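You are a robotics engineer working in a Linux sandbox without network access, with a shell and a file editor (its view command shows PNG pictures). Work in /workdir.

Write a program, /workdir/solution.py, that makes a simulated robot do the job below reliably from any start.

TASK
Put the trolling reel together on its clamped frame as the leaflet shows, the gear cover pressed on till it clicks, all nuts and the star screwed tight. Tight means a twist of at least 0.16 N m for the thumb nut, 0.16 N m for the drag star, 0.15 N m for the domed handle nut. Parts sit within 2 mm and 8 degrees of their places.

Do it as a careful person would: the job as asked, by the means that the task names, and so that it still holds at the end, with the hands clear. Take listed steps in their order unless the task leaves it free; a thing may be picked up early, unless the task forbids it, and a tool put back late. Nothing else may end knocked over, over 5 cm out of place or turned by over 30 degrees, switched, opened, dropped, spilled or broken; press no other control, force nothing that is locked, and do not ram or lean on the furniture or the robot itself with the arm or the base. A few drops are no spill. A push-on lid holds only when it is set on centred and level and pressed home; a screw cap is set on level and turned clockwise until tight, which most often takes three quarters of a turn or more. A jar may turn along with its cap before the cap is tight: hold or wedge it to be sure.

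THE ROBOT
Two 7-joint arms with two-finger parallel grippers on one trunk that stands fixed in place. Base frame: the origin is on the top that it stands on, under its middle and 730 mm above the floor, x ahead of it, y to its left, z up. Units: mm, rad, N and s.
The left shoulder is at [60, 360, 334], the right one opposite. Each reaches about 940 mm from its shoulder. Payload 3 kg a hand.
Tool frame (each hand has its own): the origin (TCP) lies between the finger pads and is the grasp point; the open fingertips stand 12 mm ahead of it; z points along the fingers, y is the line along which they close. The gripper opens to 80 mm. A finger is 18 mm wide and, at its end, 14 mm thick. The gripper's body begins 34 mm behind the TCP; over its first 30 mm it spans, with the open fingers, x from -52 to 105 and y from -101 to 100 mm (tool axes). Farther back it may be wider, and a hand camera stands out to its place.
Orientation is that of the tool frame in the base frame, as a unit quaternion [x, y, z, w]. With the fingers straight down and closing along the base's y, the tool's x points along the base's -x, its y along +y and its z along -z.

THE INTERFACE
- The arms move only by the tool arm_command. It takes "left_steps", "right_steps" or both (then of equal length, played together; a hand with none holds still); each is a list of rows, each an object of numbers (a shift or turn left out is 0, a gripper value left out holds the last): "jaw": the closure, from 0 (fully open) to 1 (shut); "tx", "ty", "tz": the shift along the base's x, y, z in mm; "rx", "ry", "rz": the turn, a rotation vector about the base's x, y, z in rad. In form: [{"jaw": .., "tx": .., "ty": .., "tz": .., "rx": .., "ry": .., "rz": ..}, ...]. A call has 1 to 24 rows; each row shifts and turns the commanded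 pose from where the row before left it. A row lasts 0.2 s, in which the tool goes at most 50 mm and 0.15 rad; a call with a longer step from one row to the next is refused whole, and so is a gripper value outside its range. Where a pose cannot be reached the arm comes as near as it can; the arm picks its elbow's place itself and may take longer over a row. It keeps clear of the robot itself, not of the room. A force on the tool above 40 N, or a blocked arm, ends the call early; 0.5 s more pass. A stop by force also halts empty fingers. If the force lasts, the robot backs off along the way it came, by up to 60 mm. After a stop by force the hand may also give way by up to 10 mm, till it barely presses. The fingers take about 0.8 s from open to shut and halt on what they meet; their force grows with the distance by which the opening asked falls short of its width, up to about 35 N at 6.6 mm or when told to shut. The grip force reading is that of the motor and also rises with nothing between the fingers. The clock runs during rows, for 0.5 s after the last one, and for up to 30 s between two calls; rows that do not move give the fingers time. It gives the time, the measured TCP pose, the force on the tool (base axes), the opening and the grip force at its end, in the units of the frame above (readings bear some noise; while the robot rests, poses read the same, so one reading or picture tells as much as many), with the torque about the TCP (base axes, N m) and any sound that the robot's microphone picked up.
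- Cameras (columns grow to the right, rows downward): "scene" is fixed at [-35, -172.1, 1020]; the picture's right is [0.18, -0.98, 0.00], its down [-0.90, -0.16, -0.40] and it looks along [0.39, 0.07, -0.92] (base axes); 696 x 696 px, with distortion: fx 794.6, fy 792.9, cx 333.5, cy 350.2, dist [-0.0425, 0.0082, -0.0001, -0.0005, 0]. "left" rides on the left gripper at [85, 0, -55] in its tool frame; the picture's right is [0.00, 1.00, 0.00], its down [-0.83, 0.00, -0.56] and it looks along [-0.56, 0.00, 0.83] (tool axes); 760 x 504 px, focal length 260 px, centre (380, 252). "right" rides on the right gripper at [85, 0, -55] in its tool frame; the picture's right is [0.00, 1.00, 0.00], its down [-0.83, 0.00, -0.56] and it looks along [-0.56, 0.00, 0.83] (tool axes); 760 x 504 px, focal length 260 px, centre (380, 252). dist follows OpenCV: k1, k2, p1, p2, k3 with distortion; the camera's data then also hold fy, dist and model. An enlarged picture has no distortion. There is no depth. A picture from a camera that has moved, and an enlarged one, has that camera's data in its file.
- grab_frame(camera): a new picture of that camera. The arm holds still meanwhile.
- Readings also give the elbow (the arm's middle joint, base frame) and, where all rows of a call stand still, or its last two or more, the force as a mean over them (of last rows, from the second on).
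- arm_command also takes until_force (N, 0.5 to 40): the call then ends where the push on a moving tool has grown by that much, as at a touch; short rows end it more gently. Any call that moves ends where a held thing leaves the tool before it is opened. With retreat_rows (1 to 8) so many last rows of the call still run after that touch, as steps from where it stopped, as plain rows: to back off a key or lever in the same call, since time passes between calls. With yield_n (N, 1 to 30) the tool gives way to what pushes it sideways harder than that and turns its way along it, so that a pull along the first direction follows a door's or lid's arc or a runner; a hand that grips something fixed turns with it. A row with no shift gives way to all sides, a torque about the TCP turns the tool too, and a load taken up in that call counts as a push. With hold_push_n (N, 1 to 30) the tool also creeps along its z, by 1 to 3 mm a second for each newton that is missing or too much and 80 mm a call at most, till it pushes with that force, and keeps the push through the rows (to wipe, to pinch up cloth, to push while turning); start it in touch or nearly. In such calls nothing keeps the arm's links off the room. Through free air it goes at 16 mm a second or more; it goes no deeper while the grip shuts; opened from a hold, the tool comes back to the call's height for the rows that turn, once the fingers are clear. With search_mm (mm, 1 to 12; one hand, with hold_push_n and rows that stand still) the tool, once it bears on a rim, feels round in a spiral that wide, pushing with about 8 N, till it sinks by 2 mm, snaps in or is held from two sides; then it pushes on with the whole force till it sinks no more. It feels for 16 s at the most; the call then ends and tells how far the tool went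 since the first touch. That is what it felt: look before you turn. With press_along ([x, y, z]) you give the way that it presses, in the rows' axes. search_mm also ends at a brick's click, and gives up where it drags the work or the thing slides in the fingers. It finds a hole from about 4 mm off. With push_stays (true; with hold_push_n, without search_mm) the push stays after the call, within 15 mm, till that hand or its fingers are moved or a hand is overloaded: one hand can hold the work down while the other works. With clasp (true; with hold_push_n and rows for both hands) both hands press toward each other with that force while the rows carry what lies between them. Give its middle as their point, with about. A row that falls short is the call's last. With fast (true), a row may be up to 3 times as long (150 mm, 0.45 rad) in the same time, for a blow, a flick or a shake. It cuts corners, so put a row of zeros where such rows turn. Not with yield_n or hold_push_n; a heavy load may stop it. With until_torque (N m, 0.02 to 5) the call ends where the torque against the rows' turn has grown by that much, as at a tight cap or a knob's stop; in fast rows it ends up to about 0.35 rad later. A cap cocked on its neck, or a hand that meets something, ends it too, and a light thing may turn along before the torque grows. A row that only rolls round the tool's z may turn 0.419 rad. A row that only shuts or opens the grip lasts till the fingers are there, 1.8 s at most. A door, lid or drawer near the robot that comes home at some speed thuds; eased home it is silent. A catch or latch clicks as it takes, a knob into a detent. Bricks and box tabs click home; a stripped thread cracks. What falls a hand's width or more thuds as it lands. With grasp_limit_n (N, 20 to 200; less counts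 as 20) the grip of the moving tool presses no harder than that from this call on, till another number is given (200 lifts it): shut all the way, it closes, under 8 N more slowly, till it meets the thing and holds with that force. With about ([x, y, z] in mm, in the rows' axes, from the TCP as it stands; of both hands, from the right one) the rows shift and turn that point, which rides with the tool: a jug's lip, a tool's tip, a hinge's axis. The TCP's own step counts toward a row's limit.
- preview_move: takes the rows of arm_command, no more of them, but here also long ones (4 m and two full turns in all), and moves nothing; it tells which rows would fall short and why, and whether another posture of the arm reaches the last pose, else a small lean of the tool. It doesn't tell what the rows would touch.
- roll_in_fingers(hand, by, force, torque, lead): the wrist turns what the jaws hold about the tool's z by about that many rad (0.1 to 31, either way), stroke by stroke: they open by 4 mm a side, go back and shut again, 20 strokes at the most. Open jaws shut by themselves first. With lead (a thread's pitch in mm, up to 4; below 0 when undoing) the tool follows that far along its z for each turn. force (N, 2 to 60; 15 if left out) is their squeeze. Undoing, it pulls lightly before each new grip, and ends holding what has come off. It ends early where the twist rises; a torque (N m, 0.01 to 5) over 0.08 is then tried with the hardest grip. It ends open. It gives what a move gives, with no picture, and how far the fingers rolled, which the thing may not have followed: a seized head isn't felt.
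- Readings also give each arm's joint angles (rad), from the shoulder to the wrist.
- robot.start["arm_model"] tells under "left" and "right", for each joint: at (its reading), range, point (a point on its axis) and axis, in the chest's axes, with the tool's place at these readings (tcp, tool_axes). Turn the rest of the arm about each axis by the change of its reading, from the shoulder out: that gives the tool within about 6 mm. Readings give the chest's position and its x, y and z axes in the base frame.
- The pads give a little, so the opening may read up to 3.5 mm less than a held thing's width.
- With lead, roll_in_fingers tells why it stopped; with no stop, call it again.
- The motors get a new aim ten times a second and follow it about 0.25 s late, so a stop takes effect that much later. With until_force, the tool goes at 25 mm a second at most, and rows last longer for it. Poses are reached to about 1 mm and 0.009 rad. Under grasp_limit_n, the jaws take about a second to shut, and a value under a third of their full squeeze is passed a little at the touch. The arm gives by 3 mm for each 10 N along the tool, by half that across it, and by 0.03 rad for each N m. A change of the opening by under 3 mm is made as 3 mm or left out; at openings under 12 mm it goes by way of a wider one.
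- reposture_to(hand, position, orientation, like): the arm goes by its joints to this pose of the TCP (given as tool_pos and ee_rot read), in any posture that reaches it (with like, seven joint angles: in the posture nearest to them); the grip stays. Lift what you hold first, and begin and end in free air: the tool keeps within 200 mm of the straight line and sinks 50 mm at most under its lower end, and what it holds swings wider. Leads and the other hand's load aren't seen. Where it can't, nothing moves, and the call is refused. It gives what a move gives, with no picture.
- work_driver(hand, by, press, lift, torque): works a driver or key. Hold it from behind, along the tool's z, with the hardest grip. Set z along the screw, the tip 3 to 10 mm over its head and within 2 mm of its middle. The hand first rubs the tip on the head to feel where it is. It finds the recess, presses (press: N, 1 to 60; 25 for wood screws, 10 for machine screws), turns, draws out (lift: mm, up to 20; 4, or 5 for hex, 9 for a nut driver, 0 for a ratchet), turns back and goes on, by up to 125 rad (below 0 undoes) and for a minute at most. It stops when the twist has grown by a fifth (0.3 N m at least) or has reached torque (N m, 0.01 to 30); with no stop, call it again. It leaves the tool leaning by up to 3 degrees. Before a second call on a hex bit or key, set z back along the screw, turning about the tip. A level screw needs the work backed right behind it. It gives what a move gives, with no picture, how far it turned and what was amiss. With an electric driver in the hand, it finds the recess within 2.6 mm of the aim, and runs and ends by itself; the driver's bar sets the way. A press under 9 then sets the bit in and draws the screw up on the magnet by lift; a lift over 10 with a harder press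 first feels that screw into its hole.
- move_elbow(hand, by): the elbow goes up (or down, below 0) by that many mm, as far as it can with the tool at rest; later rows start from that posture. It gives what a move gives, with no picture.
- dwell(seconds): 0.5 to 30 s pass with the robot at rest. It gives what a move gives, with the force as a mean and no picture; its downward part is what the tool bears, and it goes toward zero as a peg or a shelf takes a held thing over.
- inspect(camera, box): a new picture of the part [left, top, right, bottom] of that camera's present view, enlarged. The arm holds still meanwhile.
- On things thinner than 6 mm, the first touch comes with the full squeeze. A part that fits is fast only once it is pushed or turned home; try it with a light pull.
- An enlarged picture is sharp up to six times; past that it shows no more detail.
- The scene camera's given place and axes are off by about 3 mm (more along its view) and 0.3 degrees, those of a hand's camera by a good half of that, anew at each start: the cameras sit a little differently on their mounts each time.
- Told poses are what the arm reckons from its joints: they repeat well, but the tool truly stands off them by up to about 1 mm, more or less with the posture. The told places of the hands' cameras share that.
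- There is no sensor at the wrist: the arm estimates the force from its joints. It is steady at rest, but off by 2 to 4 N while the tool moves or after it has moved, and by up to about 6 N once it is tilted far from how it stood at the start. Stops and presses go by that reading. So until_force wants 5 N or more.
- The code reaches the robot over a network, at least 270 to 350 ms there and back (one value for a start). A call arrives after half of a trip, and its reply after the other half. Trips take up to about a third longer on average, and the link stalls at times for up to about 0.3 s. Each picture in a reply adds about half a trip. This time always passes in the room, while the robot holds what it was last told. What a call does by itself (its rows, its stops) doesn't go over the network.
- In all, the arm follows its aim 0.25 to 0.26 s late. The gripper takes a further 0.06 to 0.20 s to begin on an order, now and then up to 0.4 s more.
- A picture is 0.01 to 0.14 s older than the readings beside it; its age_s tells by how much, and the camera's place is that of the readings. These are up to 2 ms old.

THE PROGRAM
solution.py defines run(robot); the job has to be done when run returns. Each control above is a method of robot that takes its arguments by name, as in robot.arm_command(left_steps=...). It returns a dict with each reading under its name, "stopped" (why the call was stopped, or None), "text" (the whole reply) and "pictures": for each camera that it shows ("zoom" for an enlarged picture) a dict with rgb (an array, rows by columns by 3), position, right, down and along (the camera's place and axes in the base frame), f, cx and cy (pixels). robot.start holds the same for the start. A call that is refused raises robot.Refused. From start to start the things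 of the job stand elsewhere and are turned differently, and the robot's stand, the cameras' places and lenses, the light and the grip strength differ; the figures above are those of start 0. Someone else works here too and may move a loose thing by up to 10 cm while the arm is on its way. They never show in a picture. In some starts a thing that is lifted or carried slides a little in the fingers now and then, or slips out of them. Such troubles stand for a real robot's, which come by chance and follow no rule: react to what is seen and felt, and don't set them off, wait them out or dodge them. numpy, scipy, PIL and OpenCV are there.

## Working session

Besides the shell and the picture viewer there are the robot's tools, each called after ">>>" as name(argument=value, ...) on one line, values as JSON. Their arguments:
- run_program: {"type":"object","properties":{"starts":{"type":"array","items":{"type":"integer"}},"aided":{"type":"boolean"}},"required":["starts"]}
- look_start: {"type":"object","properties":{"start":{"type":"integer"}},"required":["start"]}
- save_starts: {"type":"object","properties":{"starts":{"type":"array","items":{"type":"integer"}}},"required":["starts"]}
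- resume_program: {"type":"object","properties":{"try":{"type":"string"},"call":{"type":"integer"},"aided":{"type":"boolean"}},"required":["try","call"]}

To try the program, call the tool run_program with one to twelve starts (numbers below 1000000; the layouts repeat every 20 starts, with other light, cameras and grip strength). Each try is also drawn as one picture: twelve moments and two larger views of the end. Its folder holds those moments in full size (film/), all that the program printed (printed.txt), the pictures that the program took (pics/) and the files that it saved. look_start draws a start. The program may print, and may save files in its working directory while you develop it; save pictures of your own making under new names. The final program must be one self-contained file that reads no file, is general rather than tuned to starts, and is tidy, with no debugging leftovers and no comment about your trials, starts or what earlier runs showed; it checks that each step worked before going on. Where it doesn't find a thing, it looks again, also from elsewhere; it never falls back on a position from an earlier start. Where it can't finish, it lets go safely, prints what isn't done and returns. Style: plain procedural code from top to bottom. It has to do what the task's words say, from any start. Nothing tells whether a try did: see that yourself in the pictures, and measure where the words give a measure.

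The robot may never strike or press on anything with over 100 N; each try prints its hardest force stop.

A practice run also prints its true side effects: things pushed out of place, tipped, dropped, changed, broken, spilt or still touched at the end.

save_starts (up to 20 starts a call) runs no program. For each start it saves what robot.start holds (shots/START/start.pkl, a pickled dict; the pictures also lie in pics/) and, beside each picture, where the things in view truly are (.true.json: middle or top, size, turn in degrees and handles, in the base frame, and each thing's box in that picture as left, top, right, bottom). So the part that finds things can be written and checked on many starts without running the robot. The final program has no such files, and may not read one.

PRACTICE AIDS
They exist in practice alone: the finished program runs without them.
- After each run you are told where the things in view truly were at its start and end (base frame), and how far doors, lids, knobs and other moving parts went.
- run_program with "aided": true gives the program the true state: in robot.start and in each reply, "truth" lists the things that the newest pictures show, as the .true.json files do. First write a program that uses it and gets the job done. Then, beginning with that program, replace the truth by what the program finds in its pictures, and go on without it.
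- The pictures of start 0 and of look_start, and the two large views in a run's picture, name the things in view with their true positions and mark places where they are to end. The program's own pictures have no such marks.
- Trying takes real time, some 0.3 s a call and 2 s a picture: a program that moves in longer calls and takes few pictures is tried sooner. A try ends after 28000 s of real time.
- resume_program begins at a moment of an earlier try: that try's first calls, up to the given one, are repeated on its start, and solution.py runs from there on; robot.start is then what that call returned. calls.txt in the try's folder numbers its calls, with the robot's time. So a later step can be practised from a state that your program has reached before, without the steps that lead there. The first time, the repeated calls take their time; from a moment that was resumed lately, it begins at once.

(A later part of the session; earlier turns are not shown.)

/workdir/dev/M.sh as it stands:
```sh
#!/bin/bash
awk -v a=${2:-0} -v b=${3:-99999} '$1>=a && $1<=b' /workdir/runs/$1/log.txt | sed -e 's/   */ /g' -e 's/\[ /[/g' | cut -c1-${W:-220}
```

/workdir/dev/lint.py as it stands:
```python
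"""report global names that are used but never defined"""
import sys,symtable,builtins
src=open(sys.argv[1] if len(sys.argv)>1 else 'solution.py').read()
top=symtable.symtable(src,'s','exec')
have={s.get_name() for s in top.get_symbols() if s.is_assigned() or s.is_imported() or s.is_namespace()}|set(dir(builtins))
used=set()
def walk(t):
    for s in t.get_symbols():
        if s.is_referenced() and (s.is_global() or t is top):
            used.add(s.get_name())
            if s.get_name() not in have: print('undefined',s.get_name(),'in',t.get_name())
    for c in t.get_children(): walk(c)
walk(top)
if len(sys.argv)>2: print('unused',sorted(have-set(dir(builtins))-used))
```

```bash
cd /workdir && t=$(grep -m1 "no place" runs/037_start155/log.txt | cut -d' ' -f1); W=190 dev/M.sh 037_start155 $((t-45)) $((t+12)) | cut -c1-190 | tail -22; echo; W=190 dev/M.sh 037_start150 0 60 | cut -c1-190 | uniq -f1 | head -30
```

```text
1856 . l arm [242.8 -331.9 110.3] y-150.2 t14.7 F [0.2 0.9 -0.6] Tz-0.04 w 79.9 q3 1.05 q7 -0.97 
1857 . l mov [242.8 -331.6 110.3] y-150.1 t14.7 F [-0.5 0.1 -0.6] Tz-0.16 w 79.9 q3 0.84 q7 -1.09 left OOR: row 1
1858 . l arm [243.3 -330.6 65.7] y-150.2 t15.1 F [0. 0.1 -0.3] Tz-0.10 w 79.9 q3 0.80 q7 -1.09 
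1858 examine sleeve [240.8 -331.8 8. ] y-7.3 t0.0 up1.0 [0.87] o48 cpu4.3
1858 plan_for sleeve left yaw240 pitch-10 open30 cost5.8 spotNone cpu3.4
1866 . l arm [243.6 -330.6 65.9] y-150.2 t15.1 F [0.3 -0.2 -0.1] Tz-0.10 w 29.7 q3 0.80 q7 -1.09 
1868 . l arm [241.7 -331.4 50.6] y-127.2 t10.1 F [0.4 0.2 0.4] Tz-0.04 w 29.7 q3 0.64 q7 -0.64 
1870 . l mov [242.1 -331.2 49.9] y-127.1 t10.2 F [0. -0.2 0.6] Tz-0.10 w 29.7 q3 0.30 q7 -0.89 left OOR: row 1
1871 . l arm [241.7 -331.1 48.3] y-127.6 t10.1 F [0.4 -0.5 0.5] Tz-0.18 w 29.7 q3 0.30 q7 -0.90 
1874 . l arm until_for=7 [241.7 -331.3 24.4] y-127.6 t10.1 F [0.2 -0.6 0.7] Tz-0.03 w 29.7 q3 0.29 q7 -0.90 
1875 . l arm [241.7 -331.2 24.3] y-127.6 t10.1 F [0.1 -0.6 0.8] Tz-0.03 w 14.2 q3 0.29 q7 -0.90 
1877 . l arm until_for=20 [241.6 -330.8 49.6] y-127.6 t10.1 F [-0.5 -1.3 -1.6] Tz-0.22 w 14.2 q3 0.30 q7 -0.90 
1877 take sleeve hover0.96 all0.84 d[0.3 -0.3 -0.5] w14.2/16.0 cpu0.4
1879 . l arm [241. -330.6 83.3] y-127.6 t10.1 F [0.5 -0.3 -1.4] Tz-0.09 w 14.2 q3 0.59 q7 -0.71 
1879 DROP ON PURPOSE sleeve [241. -330.6 83.3]
1880 . l arm [241.2 -330.8 83.2] y-127.6 t10.1 F [0.3 -0.2 -1.1] Tz-0.06 w 26.1 q3 0.59 q7 -0.71 
1882 . l arm [241.3 -330.5 93.2] y-127.6 t10.1 F [0.3 0.6 -1.2] Tz-0.03 w 0.0 q3 0.66 q7 -0.67 
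1882 SETBACK do_step do_step/bring/<genexpr>/fetch/take/_drop : dropped on purpose
1886 . l arm [241.3 -330.5 93.2] y-127.6 t10.1 F [0.3 0.5 -1.3] Tz-0.02 w 23.1 q3 0.66 q7 -0.67 
1888 . l arm [241.9 -331. 115.5] y-127.6 t10.1 F [-0.1 -0.6 -1.7] Tz-0.10 w 23.1 q3 0.80 q7 -0.61 
1888 recover lost[('sleeve', array([240.6, -331.3, 84.4]))] cpu0.2
1888 SETBACK do_step do_step/bring/catch_up/hunt/use/park/travel_to_best : the hand found no place to go to

6 . l arm [381.5 702.2 404.5] y60.0 t0.3 F [1.5 0.8 0.1] Tz0.07 w 79.9 q3 -0.47 q7 0.35 
9 . l arm [95. 758.3 399.5] y85.1 t0.3 F [1.6 -0.1 1.3] Tz0.14 w 79.9 q3 -0.66 q7 0.36 
14 . r arm [95.7 -759.2 400. ] y-84.9 t0.2 F [-0.2 0.4 -1.2] Tz0.09 w 79.9 q3 -0.42 q7 0.21 
19 . r arm [351.6 -420.2 423.6] y-60.1 t15.0 F [0.4 -0.2 -0.5] Tz-0.02 w 79.9 q3 0.14 q7 0.62 
23 . r arm [351.1 -120.8 422.5] y-60.2 t14.7 F [-0.1 -1.5 -0.4] Tz0.03 w 79.9 q3 0.62 q7 1.17 
24 . r mov [351.4 -121.2 422.8] y-60.2 t14.8 F [-0.6 -1.1 0. ] Tz-0.04 w 79.9 q3 0.34 q7 1.36 right OOR: row 1
24 find_frame [340.5 -423.1 -0. ] y-0.1 t0.0[0.43, 0.25, 0.23, 0.27, 0.18] cpu3.2
34 . r arm [308.1 -819.9 393.6] y-96.0 t5.3 F [0.1 0.1 -0.2] Tz-0.03 w 79.9 q3 -0.50 q7 0.58 
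37 . r arm [-193.7 -902.6 349.9] y-114.7 t0.2 F [-0.3 -1. -1.2] Tz0.02 w 79.9 q3 -0.95 q7 -0.15 
44 . l arm [681.3 474. 400.9] y10.7 t0.4 F [0.3 0.7 0.4] Tz0.02 w 79.9 q3 -0.27 q7 -0.03 
50 . l arm [403.1 -346.6 256.4] y-64.4 t0.3 F [1. 0.8 0. ] Tz-0.10 w 79.9 q3 0.19 q7 0.04 
51 . l arm [327.3 -385.2 240. ] y-70.6 t0.1 F [0. 1.1 0. ] Tz-0.07 w 79.9 q3 0.21 q7 0.05 
58 . l arm [326.3 -385.6 239.6] y140.0 t0.1 F [0. -1.2 -0.3] Tz0.00 w 79.9 q3 0.51 q7 -2.48 
58 PREVIEW l [327. -385.5 140. ] y139.7 t0.0 left hand would fall short: row 2, 3, 4 (row 2: the arm would meet the other arm; short by 11.0 mm and 0.0 rad; no clear posture reaches the last
```

```bash
cd /workdir; ls; ls dev dev/src; wc -l dev/src/*; cat dev/build.sh
```

```text
dev
pics
runs
shots
solution.py
start0
v
dev:
L.sh
M.sh
O.py
V.py
build.sh
ds.py
e1.py
e10.py
e2.py
e3.py
e4.py
e5.py
e6.py
e7.py
e8.py
e9.py
ed.py
lib0.py
lib1.py
lint.py
log.txt
mock.py
mont.py
probe_show.py
resume
s53.py
src
src_033
src_035
src_037
src_ctx3
stats.py
survey1.py
survey2.py
t1.py
t10.py
t11.py
t12.py
t13.py
t14.py
t15.py
t16.py
t17.py
t18.py
t19.py
t2.py
t20.py
t21.py
t22.py
t23.py
t24.py
t25.py
t26.py
t27.py
t28.py
t29.py
t3.py
t30.py
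t31.py
t32.py
t33.py
t34.py
t35.py
t36.py
t37.py
t38.py
t39.py
t4.py
t40.py
t41.py
t42.py
t43.py
t44.py
t45.py
t46.py
t47.py
t48.py
t48b.py
t49.py
t5.py
t50.py
t51.py
t52.py
t53.py
t54.py
t55.py
t56.py
t57.py
t58.py
t59.py
t6.py
t60.py
t61.py
t62.py
t7.py
t70.py
t8.py
t9.py
vt.py
x_probe.py
x_probe2.py
x_probe3.py
zdev.py

dev/src:
a_head.py
b_shapes.py
b_smap.py
c_find.py
c_fit.py
d_arm.py
e_plan.py
f_look.py
g_job.py
   77 dev/src/a_head.py
  148 dev/src/b_shapes.py
   52 dev/src/b_smap.py
  276 dev/src/c_find.py
  103 dev/src/c_fit.py
  347 dev/src/d_arm.py
  297 dev/src/e_plan.py
  169 dev/src/f_look.py
  399 dev/src/g_job.py
 1868 total
#!/bin/bash
# build.sh [extra files]: dev build;  build.sh final
cd /workdir
if [ "$1" = final ]; then cat dev/src/*.py > solution.py; else cat dev/src/*.py dev/zdev.py "$@" > solution.py; fi
python3 dev/lint.py
```

```bash
cd /workdir; cat dev/src/a_head.py dev/src/d_arm.py
```

```text
"""Puts the trolling reel together on its clamped frame, in the order of the leaflet.

Every part is found by laying the edges of its model over pictures from the hand's camera. A part that lies
badly is first stood upright on a free spot. Each part is looked at again before it is gripped, while it is held
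and after it is put on. Lengths are in mm, angles in rad, poses are 4 x 4 matrices in the base frame.
"""
from itertools import product
from types import SimpleNamespace

import cv2
import numpy as np
from scipy.spatial.transform import Rotation

job = SimpleNamespace()  # what is known so far: readings, the frame's pose, the parts and the obstacle maps
DEG = np.pi / 180


class Setback(Exception):
    """A step did not work out."""


# ---------------------------------------------------------------------------------------------------- poses

def shift(x=0.0, y=0.0, z=0.0):
    pose = np.eye(4)
    pose[:3, 3] = x, y, z
    return pose


def turn(x=0.0, y=0.0, z=0.0):
    """The pose of a turn by the rotation vector (x, y, z)."""
    pose = np.eye(4)
    pose[:3, :3] = cv2.Rodrigues(np.array([x, y, z], float))[0]
    return pose


def turned_about(point, vector):
    return shift(*point) @ turn(*vector) @ shift(*-np.asarray(point))


def placed(pose, points):
    return np.asarray(points, float) @ pose[:3, :3].T + pose[:3, 3]


def inverse(pose):
    return np.linalg.inv(pose)


def difference(start, goal):
    """The shift and the rotation vector that lead from one pose to another."""
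    return goal[:3, 3] - start[:3, 3], Rotation.from_matrix(goal[:3, :3] @ start[:3, :3].T).as_rotvec()


def yaw_of(pose):
    return np.arctan2(-pose[0, 1], pose[1, 1])


def norm(vectors):
    return np.linalg.norm(vectors, axis=-1)


def unit(vectors):
    return vectors / np.maximum(norm(vectors), 1e-9)[..., None]


def wrapped(angle, period=2 * np.pi):
    return (angle + period / 2) % period - period / 2


def grid(*axes):
    return np.stack(np.meshgrid(*axes, indexing="ij"), -1).reshape(-1, len(axes)).astype(float)


def downward(yaw, pitch=0.0):
    """The tool pointing down, pitched about its closing line. A pitch above zero lifts the camera's side."""
    return turn(z=yaw) @ turn(y=np.pi + pitch)


# ---------------------------------------------------------------------------------------------------- the arm

HANDS = ("right", "left")
CAMERA = np.array([[0, -0.8266, -0.5628, 85], [1, 0, 0, 0], [0, -0.5628, 0.8266, -55], [0, 0, 0, 1]])
HAND_BOXES = [((-21, -101, -64), (21, 101, -34)), ((-32, -103, -104), (32, 103, -50)), ((-52, -22, -104), (-21, 22, -45)),
              ((32, -8, -92), (70, 8, -58)), ((66, -14, -80), (105, 14, -36))]
FINGER_BOXES = [((-9, 0, -8), (9, 14, 12)), ((-10.5, 5, -20), (10.5, 20, -8)), ((-10.5, 5, -34), (10.5, 27, -20))]
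HAND_CORNERS = np.array([(0, -100, -70), (0, 100, -70), (100, 0, -60), (0, 0, 0)])
MARGINS = (1, 2, 4, 8, 16)  # clearances that a pose is graded by


def call(name, **given):
    try:
        reply = getattr(job.robot, name)(**given)
    except job.robot.Refused as reason:
        raise Setback(f"the robot refused: {reason}") from None
    if "left_tool_pos" in reply:
        job.readings = reply
    job.clicked |= "snap" in reply["text"].partition("heard:")[2].partition("\n")[0]
    return reply


def reading(name):
    return np.array(job.readings[f"{job.hand}_{name}"], float)


def tool():
    pose = shift(*(reading("tool_pos") + job.biases[job.hand]))
    pose[:3, :3] = Rotation.from_quat(reading("ee_rot")).as_matrix()
    return pose


def other_hand():
    return HANDS[1 - HANDS.index(job.hand)]


def shoulder(hand):
    return np.add(job.arms[hand]["point"][0], job.chest)


def nearest_hand(point):
    return min(HANDS, key=lambda hand: norm(shoulder(hand) - point))


def chain(joints):
    """For rows of joint angles: the joints' axes, points on them and the tool's poses."""
    arm = job.arms[job.hand]
    poses = np.tile(shift(*job.chest), (len(joints), 1, 1))
    axes, points = [], []
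    for angles, axis, point in zip((joints - arm["at"]).T, unit(np.array(arm["axis"])), np.array(arm["point"])):
        axes.append(poses[:, :3, :3] @ axis)
        points.append(poses[:, :3, :3] @ point + poses[:, :3, 3])
        step = np.tile(np.eye(4), (len(joints), 1, 1))
        step[:, :3, :3] = Rotation.from_rotvec(np.outer(angles, axis)).as_matrix()
        step[:, :3, 3] = point - step[:, :3, :3] @ point
        poses = poses @ step
    home = shift(*arm["tcp"])
    home[:3, :3] = np.transpose(arm["tool_axes"])
    return np.stack(axes, 1), np.stack(points, 1), poses @ home


def postures(poses):
    """Joint angles with the elbow up for tool poses, and whether they reach them with some travel to spare.

    The elbow may fold a little past its limit here, as the robot makes up for that by swinging it aside.
    """
    poses = np.reshape(poses, (-1, 4, 4))
    side = 1 if job.hand == "right" else -1
    wrist = poses[:, :3, 3] - 207 * poses[:, :3, 2] - shoulder(job.hand)
    bearing = np.arctan2(wrist[:, 1], wrist[:, 0])
    joints = np.tile([0, 0.1, 0, 2.1, 0, 0.9, 0], (len(poses), 1))
    joints[:, 0] = side * bearing
    joints[:, 6] = side * (bearing - np.arctan2(-poses[:, 0, 1], poses[:, 1, 1]))
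    for _ in range(20):
        axes, points, reached = chain(joints)
        error = np.c_[(poses - reached)[:, :3, 3] / 300,
                      Rotation.from_matrix(poses[:, :3, :3] @ reached[:, :3, :3].transpose(0, 2, 1)).as_rotvec(),
                      -joints[:, 2]]
        slopes = np.concatenate([np.cross(axes, reached[:, None, :3, 3] - points) / 300, axes,
                                 np.tile(np.eye(7)[:, 2:3], (len(poses), 1, 1))], 2)
        step = np.linalg.solve(slopes @ slopes.transpose(0, 2, 1) + 1e-3 * np.eye(7), slopes @ error[..., None])[..., 0]
        joints += step / np.maximum(1, np.abs(step).max(1, keepdims=True) / 0.5)
    low, high = np.transpose(job.arms[job.hand]["range"])
    middle = (low[6] + high[6]) / 2
    joints[:, 6] = middle + wrapped(joints[:, 6] - middle)
    inside = (joints > low + [0.1, 0.1, 0, 0.35, 1.0, 0.7, 0.08]) & (joints < high - [0.1, 0.1, 0, -0.06, 1.0, 0.1, 0.08])
    return joints, inside.all(1) & (norm(error) < 0.01)


def box_skin(low, high, spacing):
    points = grid(*[np.linspace(a, b, int(np.ceil((b - a) / spacing)) + 1) for a, b in zip(low, high)])
    return points[((points == low) | (points == high)).any(1)]


def finger_boxes(opening, spared=0.0):
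    """The boxes of both fingers, without a layer of their inner sides. A pair of openings gives all that they sweep."""
    boxes = np.array(FINGER_BOXES, float)
    boxes[..., 1] = boxes[..., 1].clip(spared) + np.divide(opening, 2)
    return np.sort(np.vstack([boxes, boxes * [1, -1, 1]]), 1)


HAND_POINTS = np.vstack([box_skin(*box, 6) for box in HAND_BOXES] + [prism(-160, -104, circle(45)).edges[::2, 0]])


def update_maps(without=None):
    """Draws the obstacle maps anew from the fixtures and the parts, each widened by its margin."""
    job.heights = job.fixed.copy()
    for part in job.parts + job.reel:
        if part is not without:
            points = body(part)
            np.maximum.at(job.heights, cells(points), points[:, 2])
    job.maps = {margin: widened(np.maximum(job.heights, job.unseen), margin) for margin in MARGINS}
    job.link_maps = {}
    for hand in HANDS:
        (foot_x, foot_y), others = cells(shoulder(hand)), job.maps[16].copy()
        others[:foot_x + 56, foot_y - 60:foot_y + 60] = 0  # the arm keeps its links off its own foot by itself
        job.link_maps[hand] = cv2.dilate(others, np.ones((41, 41)))


def headroom(heights, poses, points):
    """How far the lowest of the points stays above the height map, for each pose."""
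    gaps = []
    for some in np.array_split(poses, 1 + len(poses) // 64):
        world = points @ some[:, :3, :3].transpose(0, 2, 1) + some[:, None, :3, 3]
        gaps.append((world[..., 2] - heights[cells(world)]).min(1))
    return np.concatenate(gaps)


def arm_clear(poses, joints):
    """In which of the poses the arm's links pass all obstacles, and arm and hand keep away from the other shoulder."""
    points = chain(joints)[1]
    links = np.stack([poses[:, :3, 3] - 210 * poses[:, :3, 2]]
                     + [points[:, 3] + share * (points[:, 4] - points[:, 3]) for share in (0.25, 0.5, 0.75, 1)], 1)
    corners = HAND_CORNERS @ poses[:, :3, :3].transpose(0, 2, 1) + poses[:, None, :3, 3]
    ahead, beside, above = np.moveaxis(links - shoulder(other_hand()), 2, 0)
    return ((links[..., 2] - job.link_maps[job.hand][cells(links)] > 60).all(1)
            & (np.hypot(ahead / np.interp(above, (-100, -15), (180, 240)), beside / 185) > 1).all(1)
            & (norm((corners - shoulder(other_hand())) * [1, 1, 0.8]) > 160).all(1))


def clearance(poses, joints, opening, load=None):
    """The widest of MARGINS by which hand, arm and load pass all obstacles in each pose, or 0."""
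    free = arm_clear(poses, joints)
    grade = np.zeros(len(poses))
    for margin in MARGINS:
        fingers = np.vstack([box_skin(*box, 4) for box in finger_boxes(opening, min(margin + 1.5, 13))])
        for shape, above in ((fingers, -0.6 if margin < 16 else 8), (HAND_POINTS, min(margin, 8)), (load, min(margin, 8))):
            if shape is not None and free.any():
                free[free] = headroom(job.maps[margin], poses[free], shape) > above
        grade[free] = margin
    return grade


def nearness(poses, other, distance, angle):
    """Which of the poses lie near the other one, which are turned like it and which are pitched like it."""
    return [norm(poses[:, :3, column] - other[:3, column]) < most for column, most in ((3, distance), (0, angle), (2, 0.1))]


def graded(poses, opening, load=None):
    """The postures for an array of poses of any shape, and their clearances, which are 0 out of reach."""
    flat = np.reshape(poses, (-1, 4, 4))
    joints, reached = postures(flat)
    for hand, barred in job.barred:
        reached &= (hand != job.hand) | ~np.all(nearness(flat, barred, 25, 0.35), 0)
    grade = np.zeros(len(flat))
    if reached.any():
        grade[reached] = clearance(flat[reached], joints[reached], opening, load)
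    return joints.reshape(*np.shape(poses)[:-2], 7), grade.reshape(np.shape(poses)[:-2])


def effort(poses, joints):
    """A cost for going to each pose. It grows with the joints' travel, near the elbow's limits and with each failure near that pose."""
    cost = np.abs(joints - reading("joint angles")).max(1) / 4 + 6 * (0.75 - joints[:, 3]).clip(0) + 30 * (joints[:, 3] - 2.9).clip(0)
    for hand, failed in job.failures:
        near, turned_alike, pitched_alike = nearness(poses, failed, 60, 0.6)
        cost += (hand == job.hand) * near * (1 + 3 * turned_alike * (1 + pitched_alike))
    return cost


def row_count(start, goal, pace=48.0, twist=0.145):
    move, spin = difference(start, goal)
    return max(norm(move) / pace, norm(spin) / twist)


def rows_between(start, goal, pace=48.0, twist=0.145):
    count = max(1, int(np.ceil(row_count(start, goal, pace, twist))))
    return [dict(zip(("tx", "ty", "tz", "rx", "ry", "rz"), np.hstack(difference(start, goal)) / count)) for _ in range(count)]


def rows_down(depth, pace):
    return rows_between(np.eye(4), shift(z=-depth), pace)


def jaw_row(opening):
    return {"jaw": 1 - min(opening, 80) / 80}


def play(rows, **how):
    """Runs rows of any number. The reply is that of the last call; a stop ends them."""
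    for first in range(0, len(rows), 24):
        reply = call("arm_command", **{job.hand + "_steps": rows[first:first + 24]}, **how)
        if reply["stopped"]:
            break
    return reply


def checked(reply):
    if reply["stopped"]:
        raise Setback(f"the hand was stopped: {reply['stopped']}")


def settle(goal):
    """Takes the tool straight to a pose nearby, and corrects it till it is there."""
    for share in (1, 0.6, 0.5):
        checked(play([{key: share * value for key, value in row.items()} for row in rows_between(tool(), goal)]))
        move, spin = difference(tool(), goal)
        if norm(move[:2]) < 0.6 and norm(spin) < 0.009:
            break
    if norm(move) > 3 or norm(spin) > 0.04:
        raise Setback("the hand fell short of its pose")


def corners(pose, joints, height):
    """Poses at the height over the given one, with their postures: right above it first, then aside and turned a little."""
    if pose[2, 3] >= height:
        return [(pose, joints)]
    point = pose[:3, 3]
    away, out = [unit((point - shoulder(hand)) * [1, 1, 0]) for hand in (nearest_hand(point), job.hand)]
    asides = [0 * away] + [far * way for far in (20, 45, 80, 130) for way in (away, unit(away + [1, 0, 0]), -out)]
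    poses = np.array([shift(*(aside + [0, 0, height - point[2]])) @ turned_about(point, (0, 0, yaw)) @ pose
                      for yaw in (0, 0.5, -0.5) for aside in asides])
    found, reached = postures(poses)
    reached &= (np.abs(found[:, 6] - joints[6]) < 2) & arm_clear(poses, found)
    return list(zip(poses[reached], found[reached]))


def swing(first, last):
    """The tool's poses, about a row apart, while the joints go evenly from one posture to another."""
    poses = chain(np.linspace(first, last, 21))[2]
    count = 20 * max(row_count(*pair) for pair in zip(poses, poses[1:]))
    return list(chain(np.linspace(first, last, int(1.1 * count) + 2)[1:])[2])


def passable_share(poses):
    """The share of the way through the poses that the robot itself finds it can go."""
    poses = [tool(), poses[0], *poses[1:-2][::1 + len(poses) // 20], *poses[-2:]]
    rows = [rows_between(*pair, 4000, 4)[0] for pair in zip(poses, poses[1:])]
    trouble = call("preview_move", **{job.hand + "_steps": rows})["text"].partition("fall short: row")[2]
    if "no clear posture" in trouble:
        job.barred.append((job.hand, poses[-1]))
        raise Setback("the hand cannot reach its goal")
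    return (int(trouble.replace(",", " ").split()[0]) - 1) / len(rows) if trouble else 1


def is_barred(pose):
    """Whether the robot itself finds no clear posture for the pose."""
    try:
        passable_share([pose])
        return False
    except Setback:
        return True


def route(start, goal, opening, load):
    """The lowest clear way up, across by the joints and down: the poses from its first corner to its second."""
    def clear(poses, joints, width):
        aside = [norm(poses[:, :2, 3] - end[:2, 3]) + 100 * norm(poses[:, :3, 0] - end[:3, 0]) for end in (start, goal)]
        return (clearance(poses, joints, width, load) >= np.select([aside[0] < 5, np.minimum(*aside) < 30], [0, 1], margin)).all()

    def legs(end, joints, width):
        return (pair for pair in corners(end, joints, height)[:12] if clear(np.linspace(end, pair[0], 20), np.linspace(joints, pair[1], 20), width))

    (first, last), reached = postures([start, goal])
    if not reached[0] or abs(first[6] - reading("joint angles")[6]) > 2:
        first = reading("joint angles")
    lowest, previews = 0, 0
    if norm(goal[:2, 3] - start[:2, 3]) > 130:  # a long way also passes over parts that may have been moved into it
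        lowest = max([body(part)[:, 2].max() for part in job.parts] + [45]) + 12 + (15 if load is None else load[:, 2].max())
    for margin, height in product((16, 4), lowest + np.array([0, 40, 70, 110, 150, 190, 230, 280, 340, 400])):
        ups, downs = legs(start, first, reading("grip_width")), legs(goal, last, opening)
        up, down = next(ups, None), next(downs, None)
        while up and down and previews < 40:
            sweep = np.linspace(up[1], down[1], 8 + int(40 * np.abs(down[1] - up[1]).max()))
            if not clear(chain(sweep)[2], sweep, opening):
                break
            across = [up[0], *swing(up[1], down[1])[:-1], down[0]]
            share, previews = passable_share([*across, goal]), previews + 1
            if share == 1:
                return across
            up, down = (next(ups, None), down) if share < 0.5 else (up, next(downs, None))
    raise Setback("there is no clear way for the hand")


def raise_elbow():
    if chain(postures(tool())[0])[1][0, 3, 2] - reading("elbow")[2] > 30:
        checked(call("move_elbow", hand=job.hand, by=300))


def travel(goal, opening=None):
    """Takes the tool to a pose by a clear way, with what it holds. Empty fingers go to the opening as it sets off."""
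    job.aim, start = goal, tool()
    load = placed(inverse(job.held.grip), thinned(SHAPES[job.held.part.kind].skin, 3)) if job.held else None
    poses = route(start, goal, opening or reading("grip_width"), load)
    rows = rows_between(start, poses[0]) if poses[0][2, 3] > start[2, 3] else []
    if opening and abs(opening - reading("grip_width")) > 2:
        rows.append(jaw_row(opening))
    if rows:
        checked(play(rows))
    checked(play([row for pair in zip(poses, poses[1:]) for row in rows_between(*pair)]))
    raise_elbow()
    if row_count(tool(), poses[-1]) > 0.1:
        settle(poses[-1])
    if poses[-1][2, 3] > goal[2, 3]:
        checked(play(rows_between(tool(), goal)))


def travel_to_best(poses, costs, opening=None, margin=4):
    """Goes to the cheapest of the poses that the hand can get to, and gives its number."""
    joints, grade = graded(poses, opening or reading("grip_width"))
    for _ in range(6):
        total = np.where(grade >= margin, costs + effort(poses, joints) + 8 / np.maximum(grade, 1), np.inf)
        if np.isinf(total.min()):
            break
        try:
            travel(poses[total.argmin()], opening)
            return total.argmin()
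        except Setback:
            job.failures.append((job.hand, job.aim))
            grade[total.argmin()] = 0
            if job.readings["stopped"]:
                raise
    raise Setback("the hand found no place to go to")


def park():
    """Takes the working hand out of the way, to its own side, and farther back if the frame stands close to its shoulder."""
    side, foot = 1 if job.hand == "left" else -1, shoulder(job.hand)[:2]
    places = [(115, 600, 350)] * int(norm(job.frame[:2, 3] - foot) < 350) + [(bearing, 400, 400) for bearing in (85, 70, 55, 40, 25)]
    poses = [shift(*foot, height) @ turn(z=side * bearing * DEG) @ shift(x=out) @ downward(0) for bearing, out, height in places]
    travel_to_best(np.array(poses), 2.0 * np.arange(len(poses)), margin=16)


def use(hand):
    if hand != job.hand:
        park()
        job.hand = hand
```

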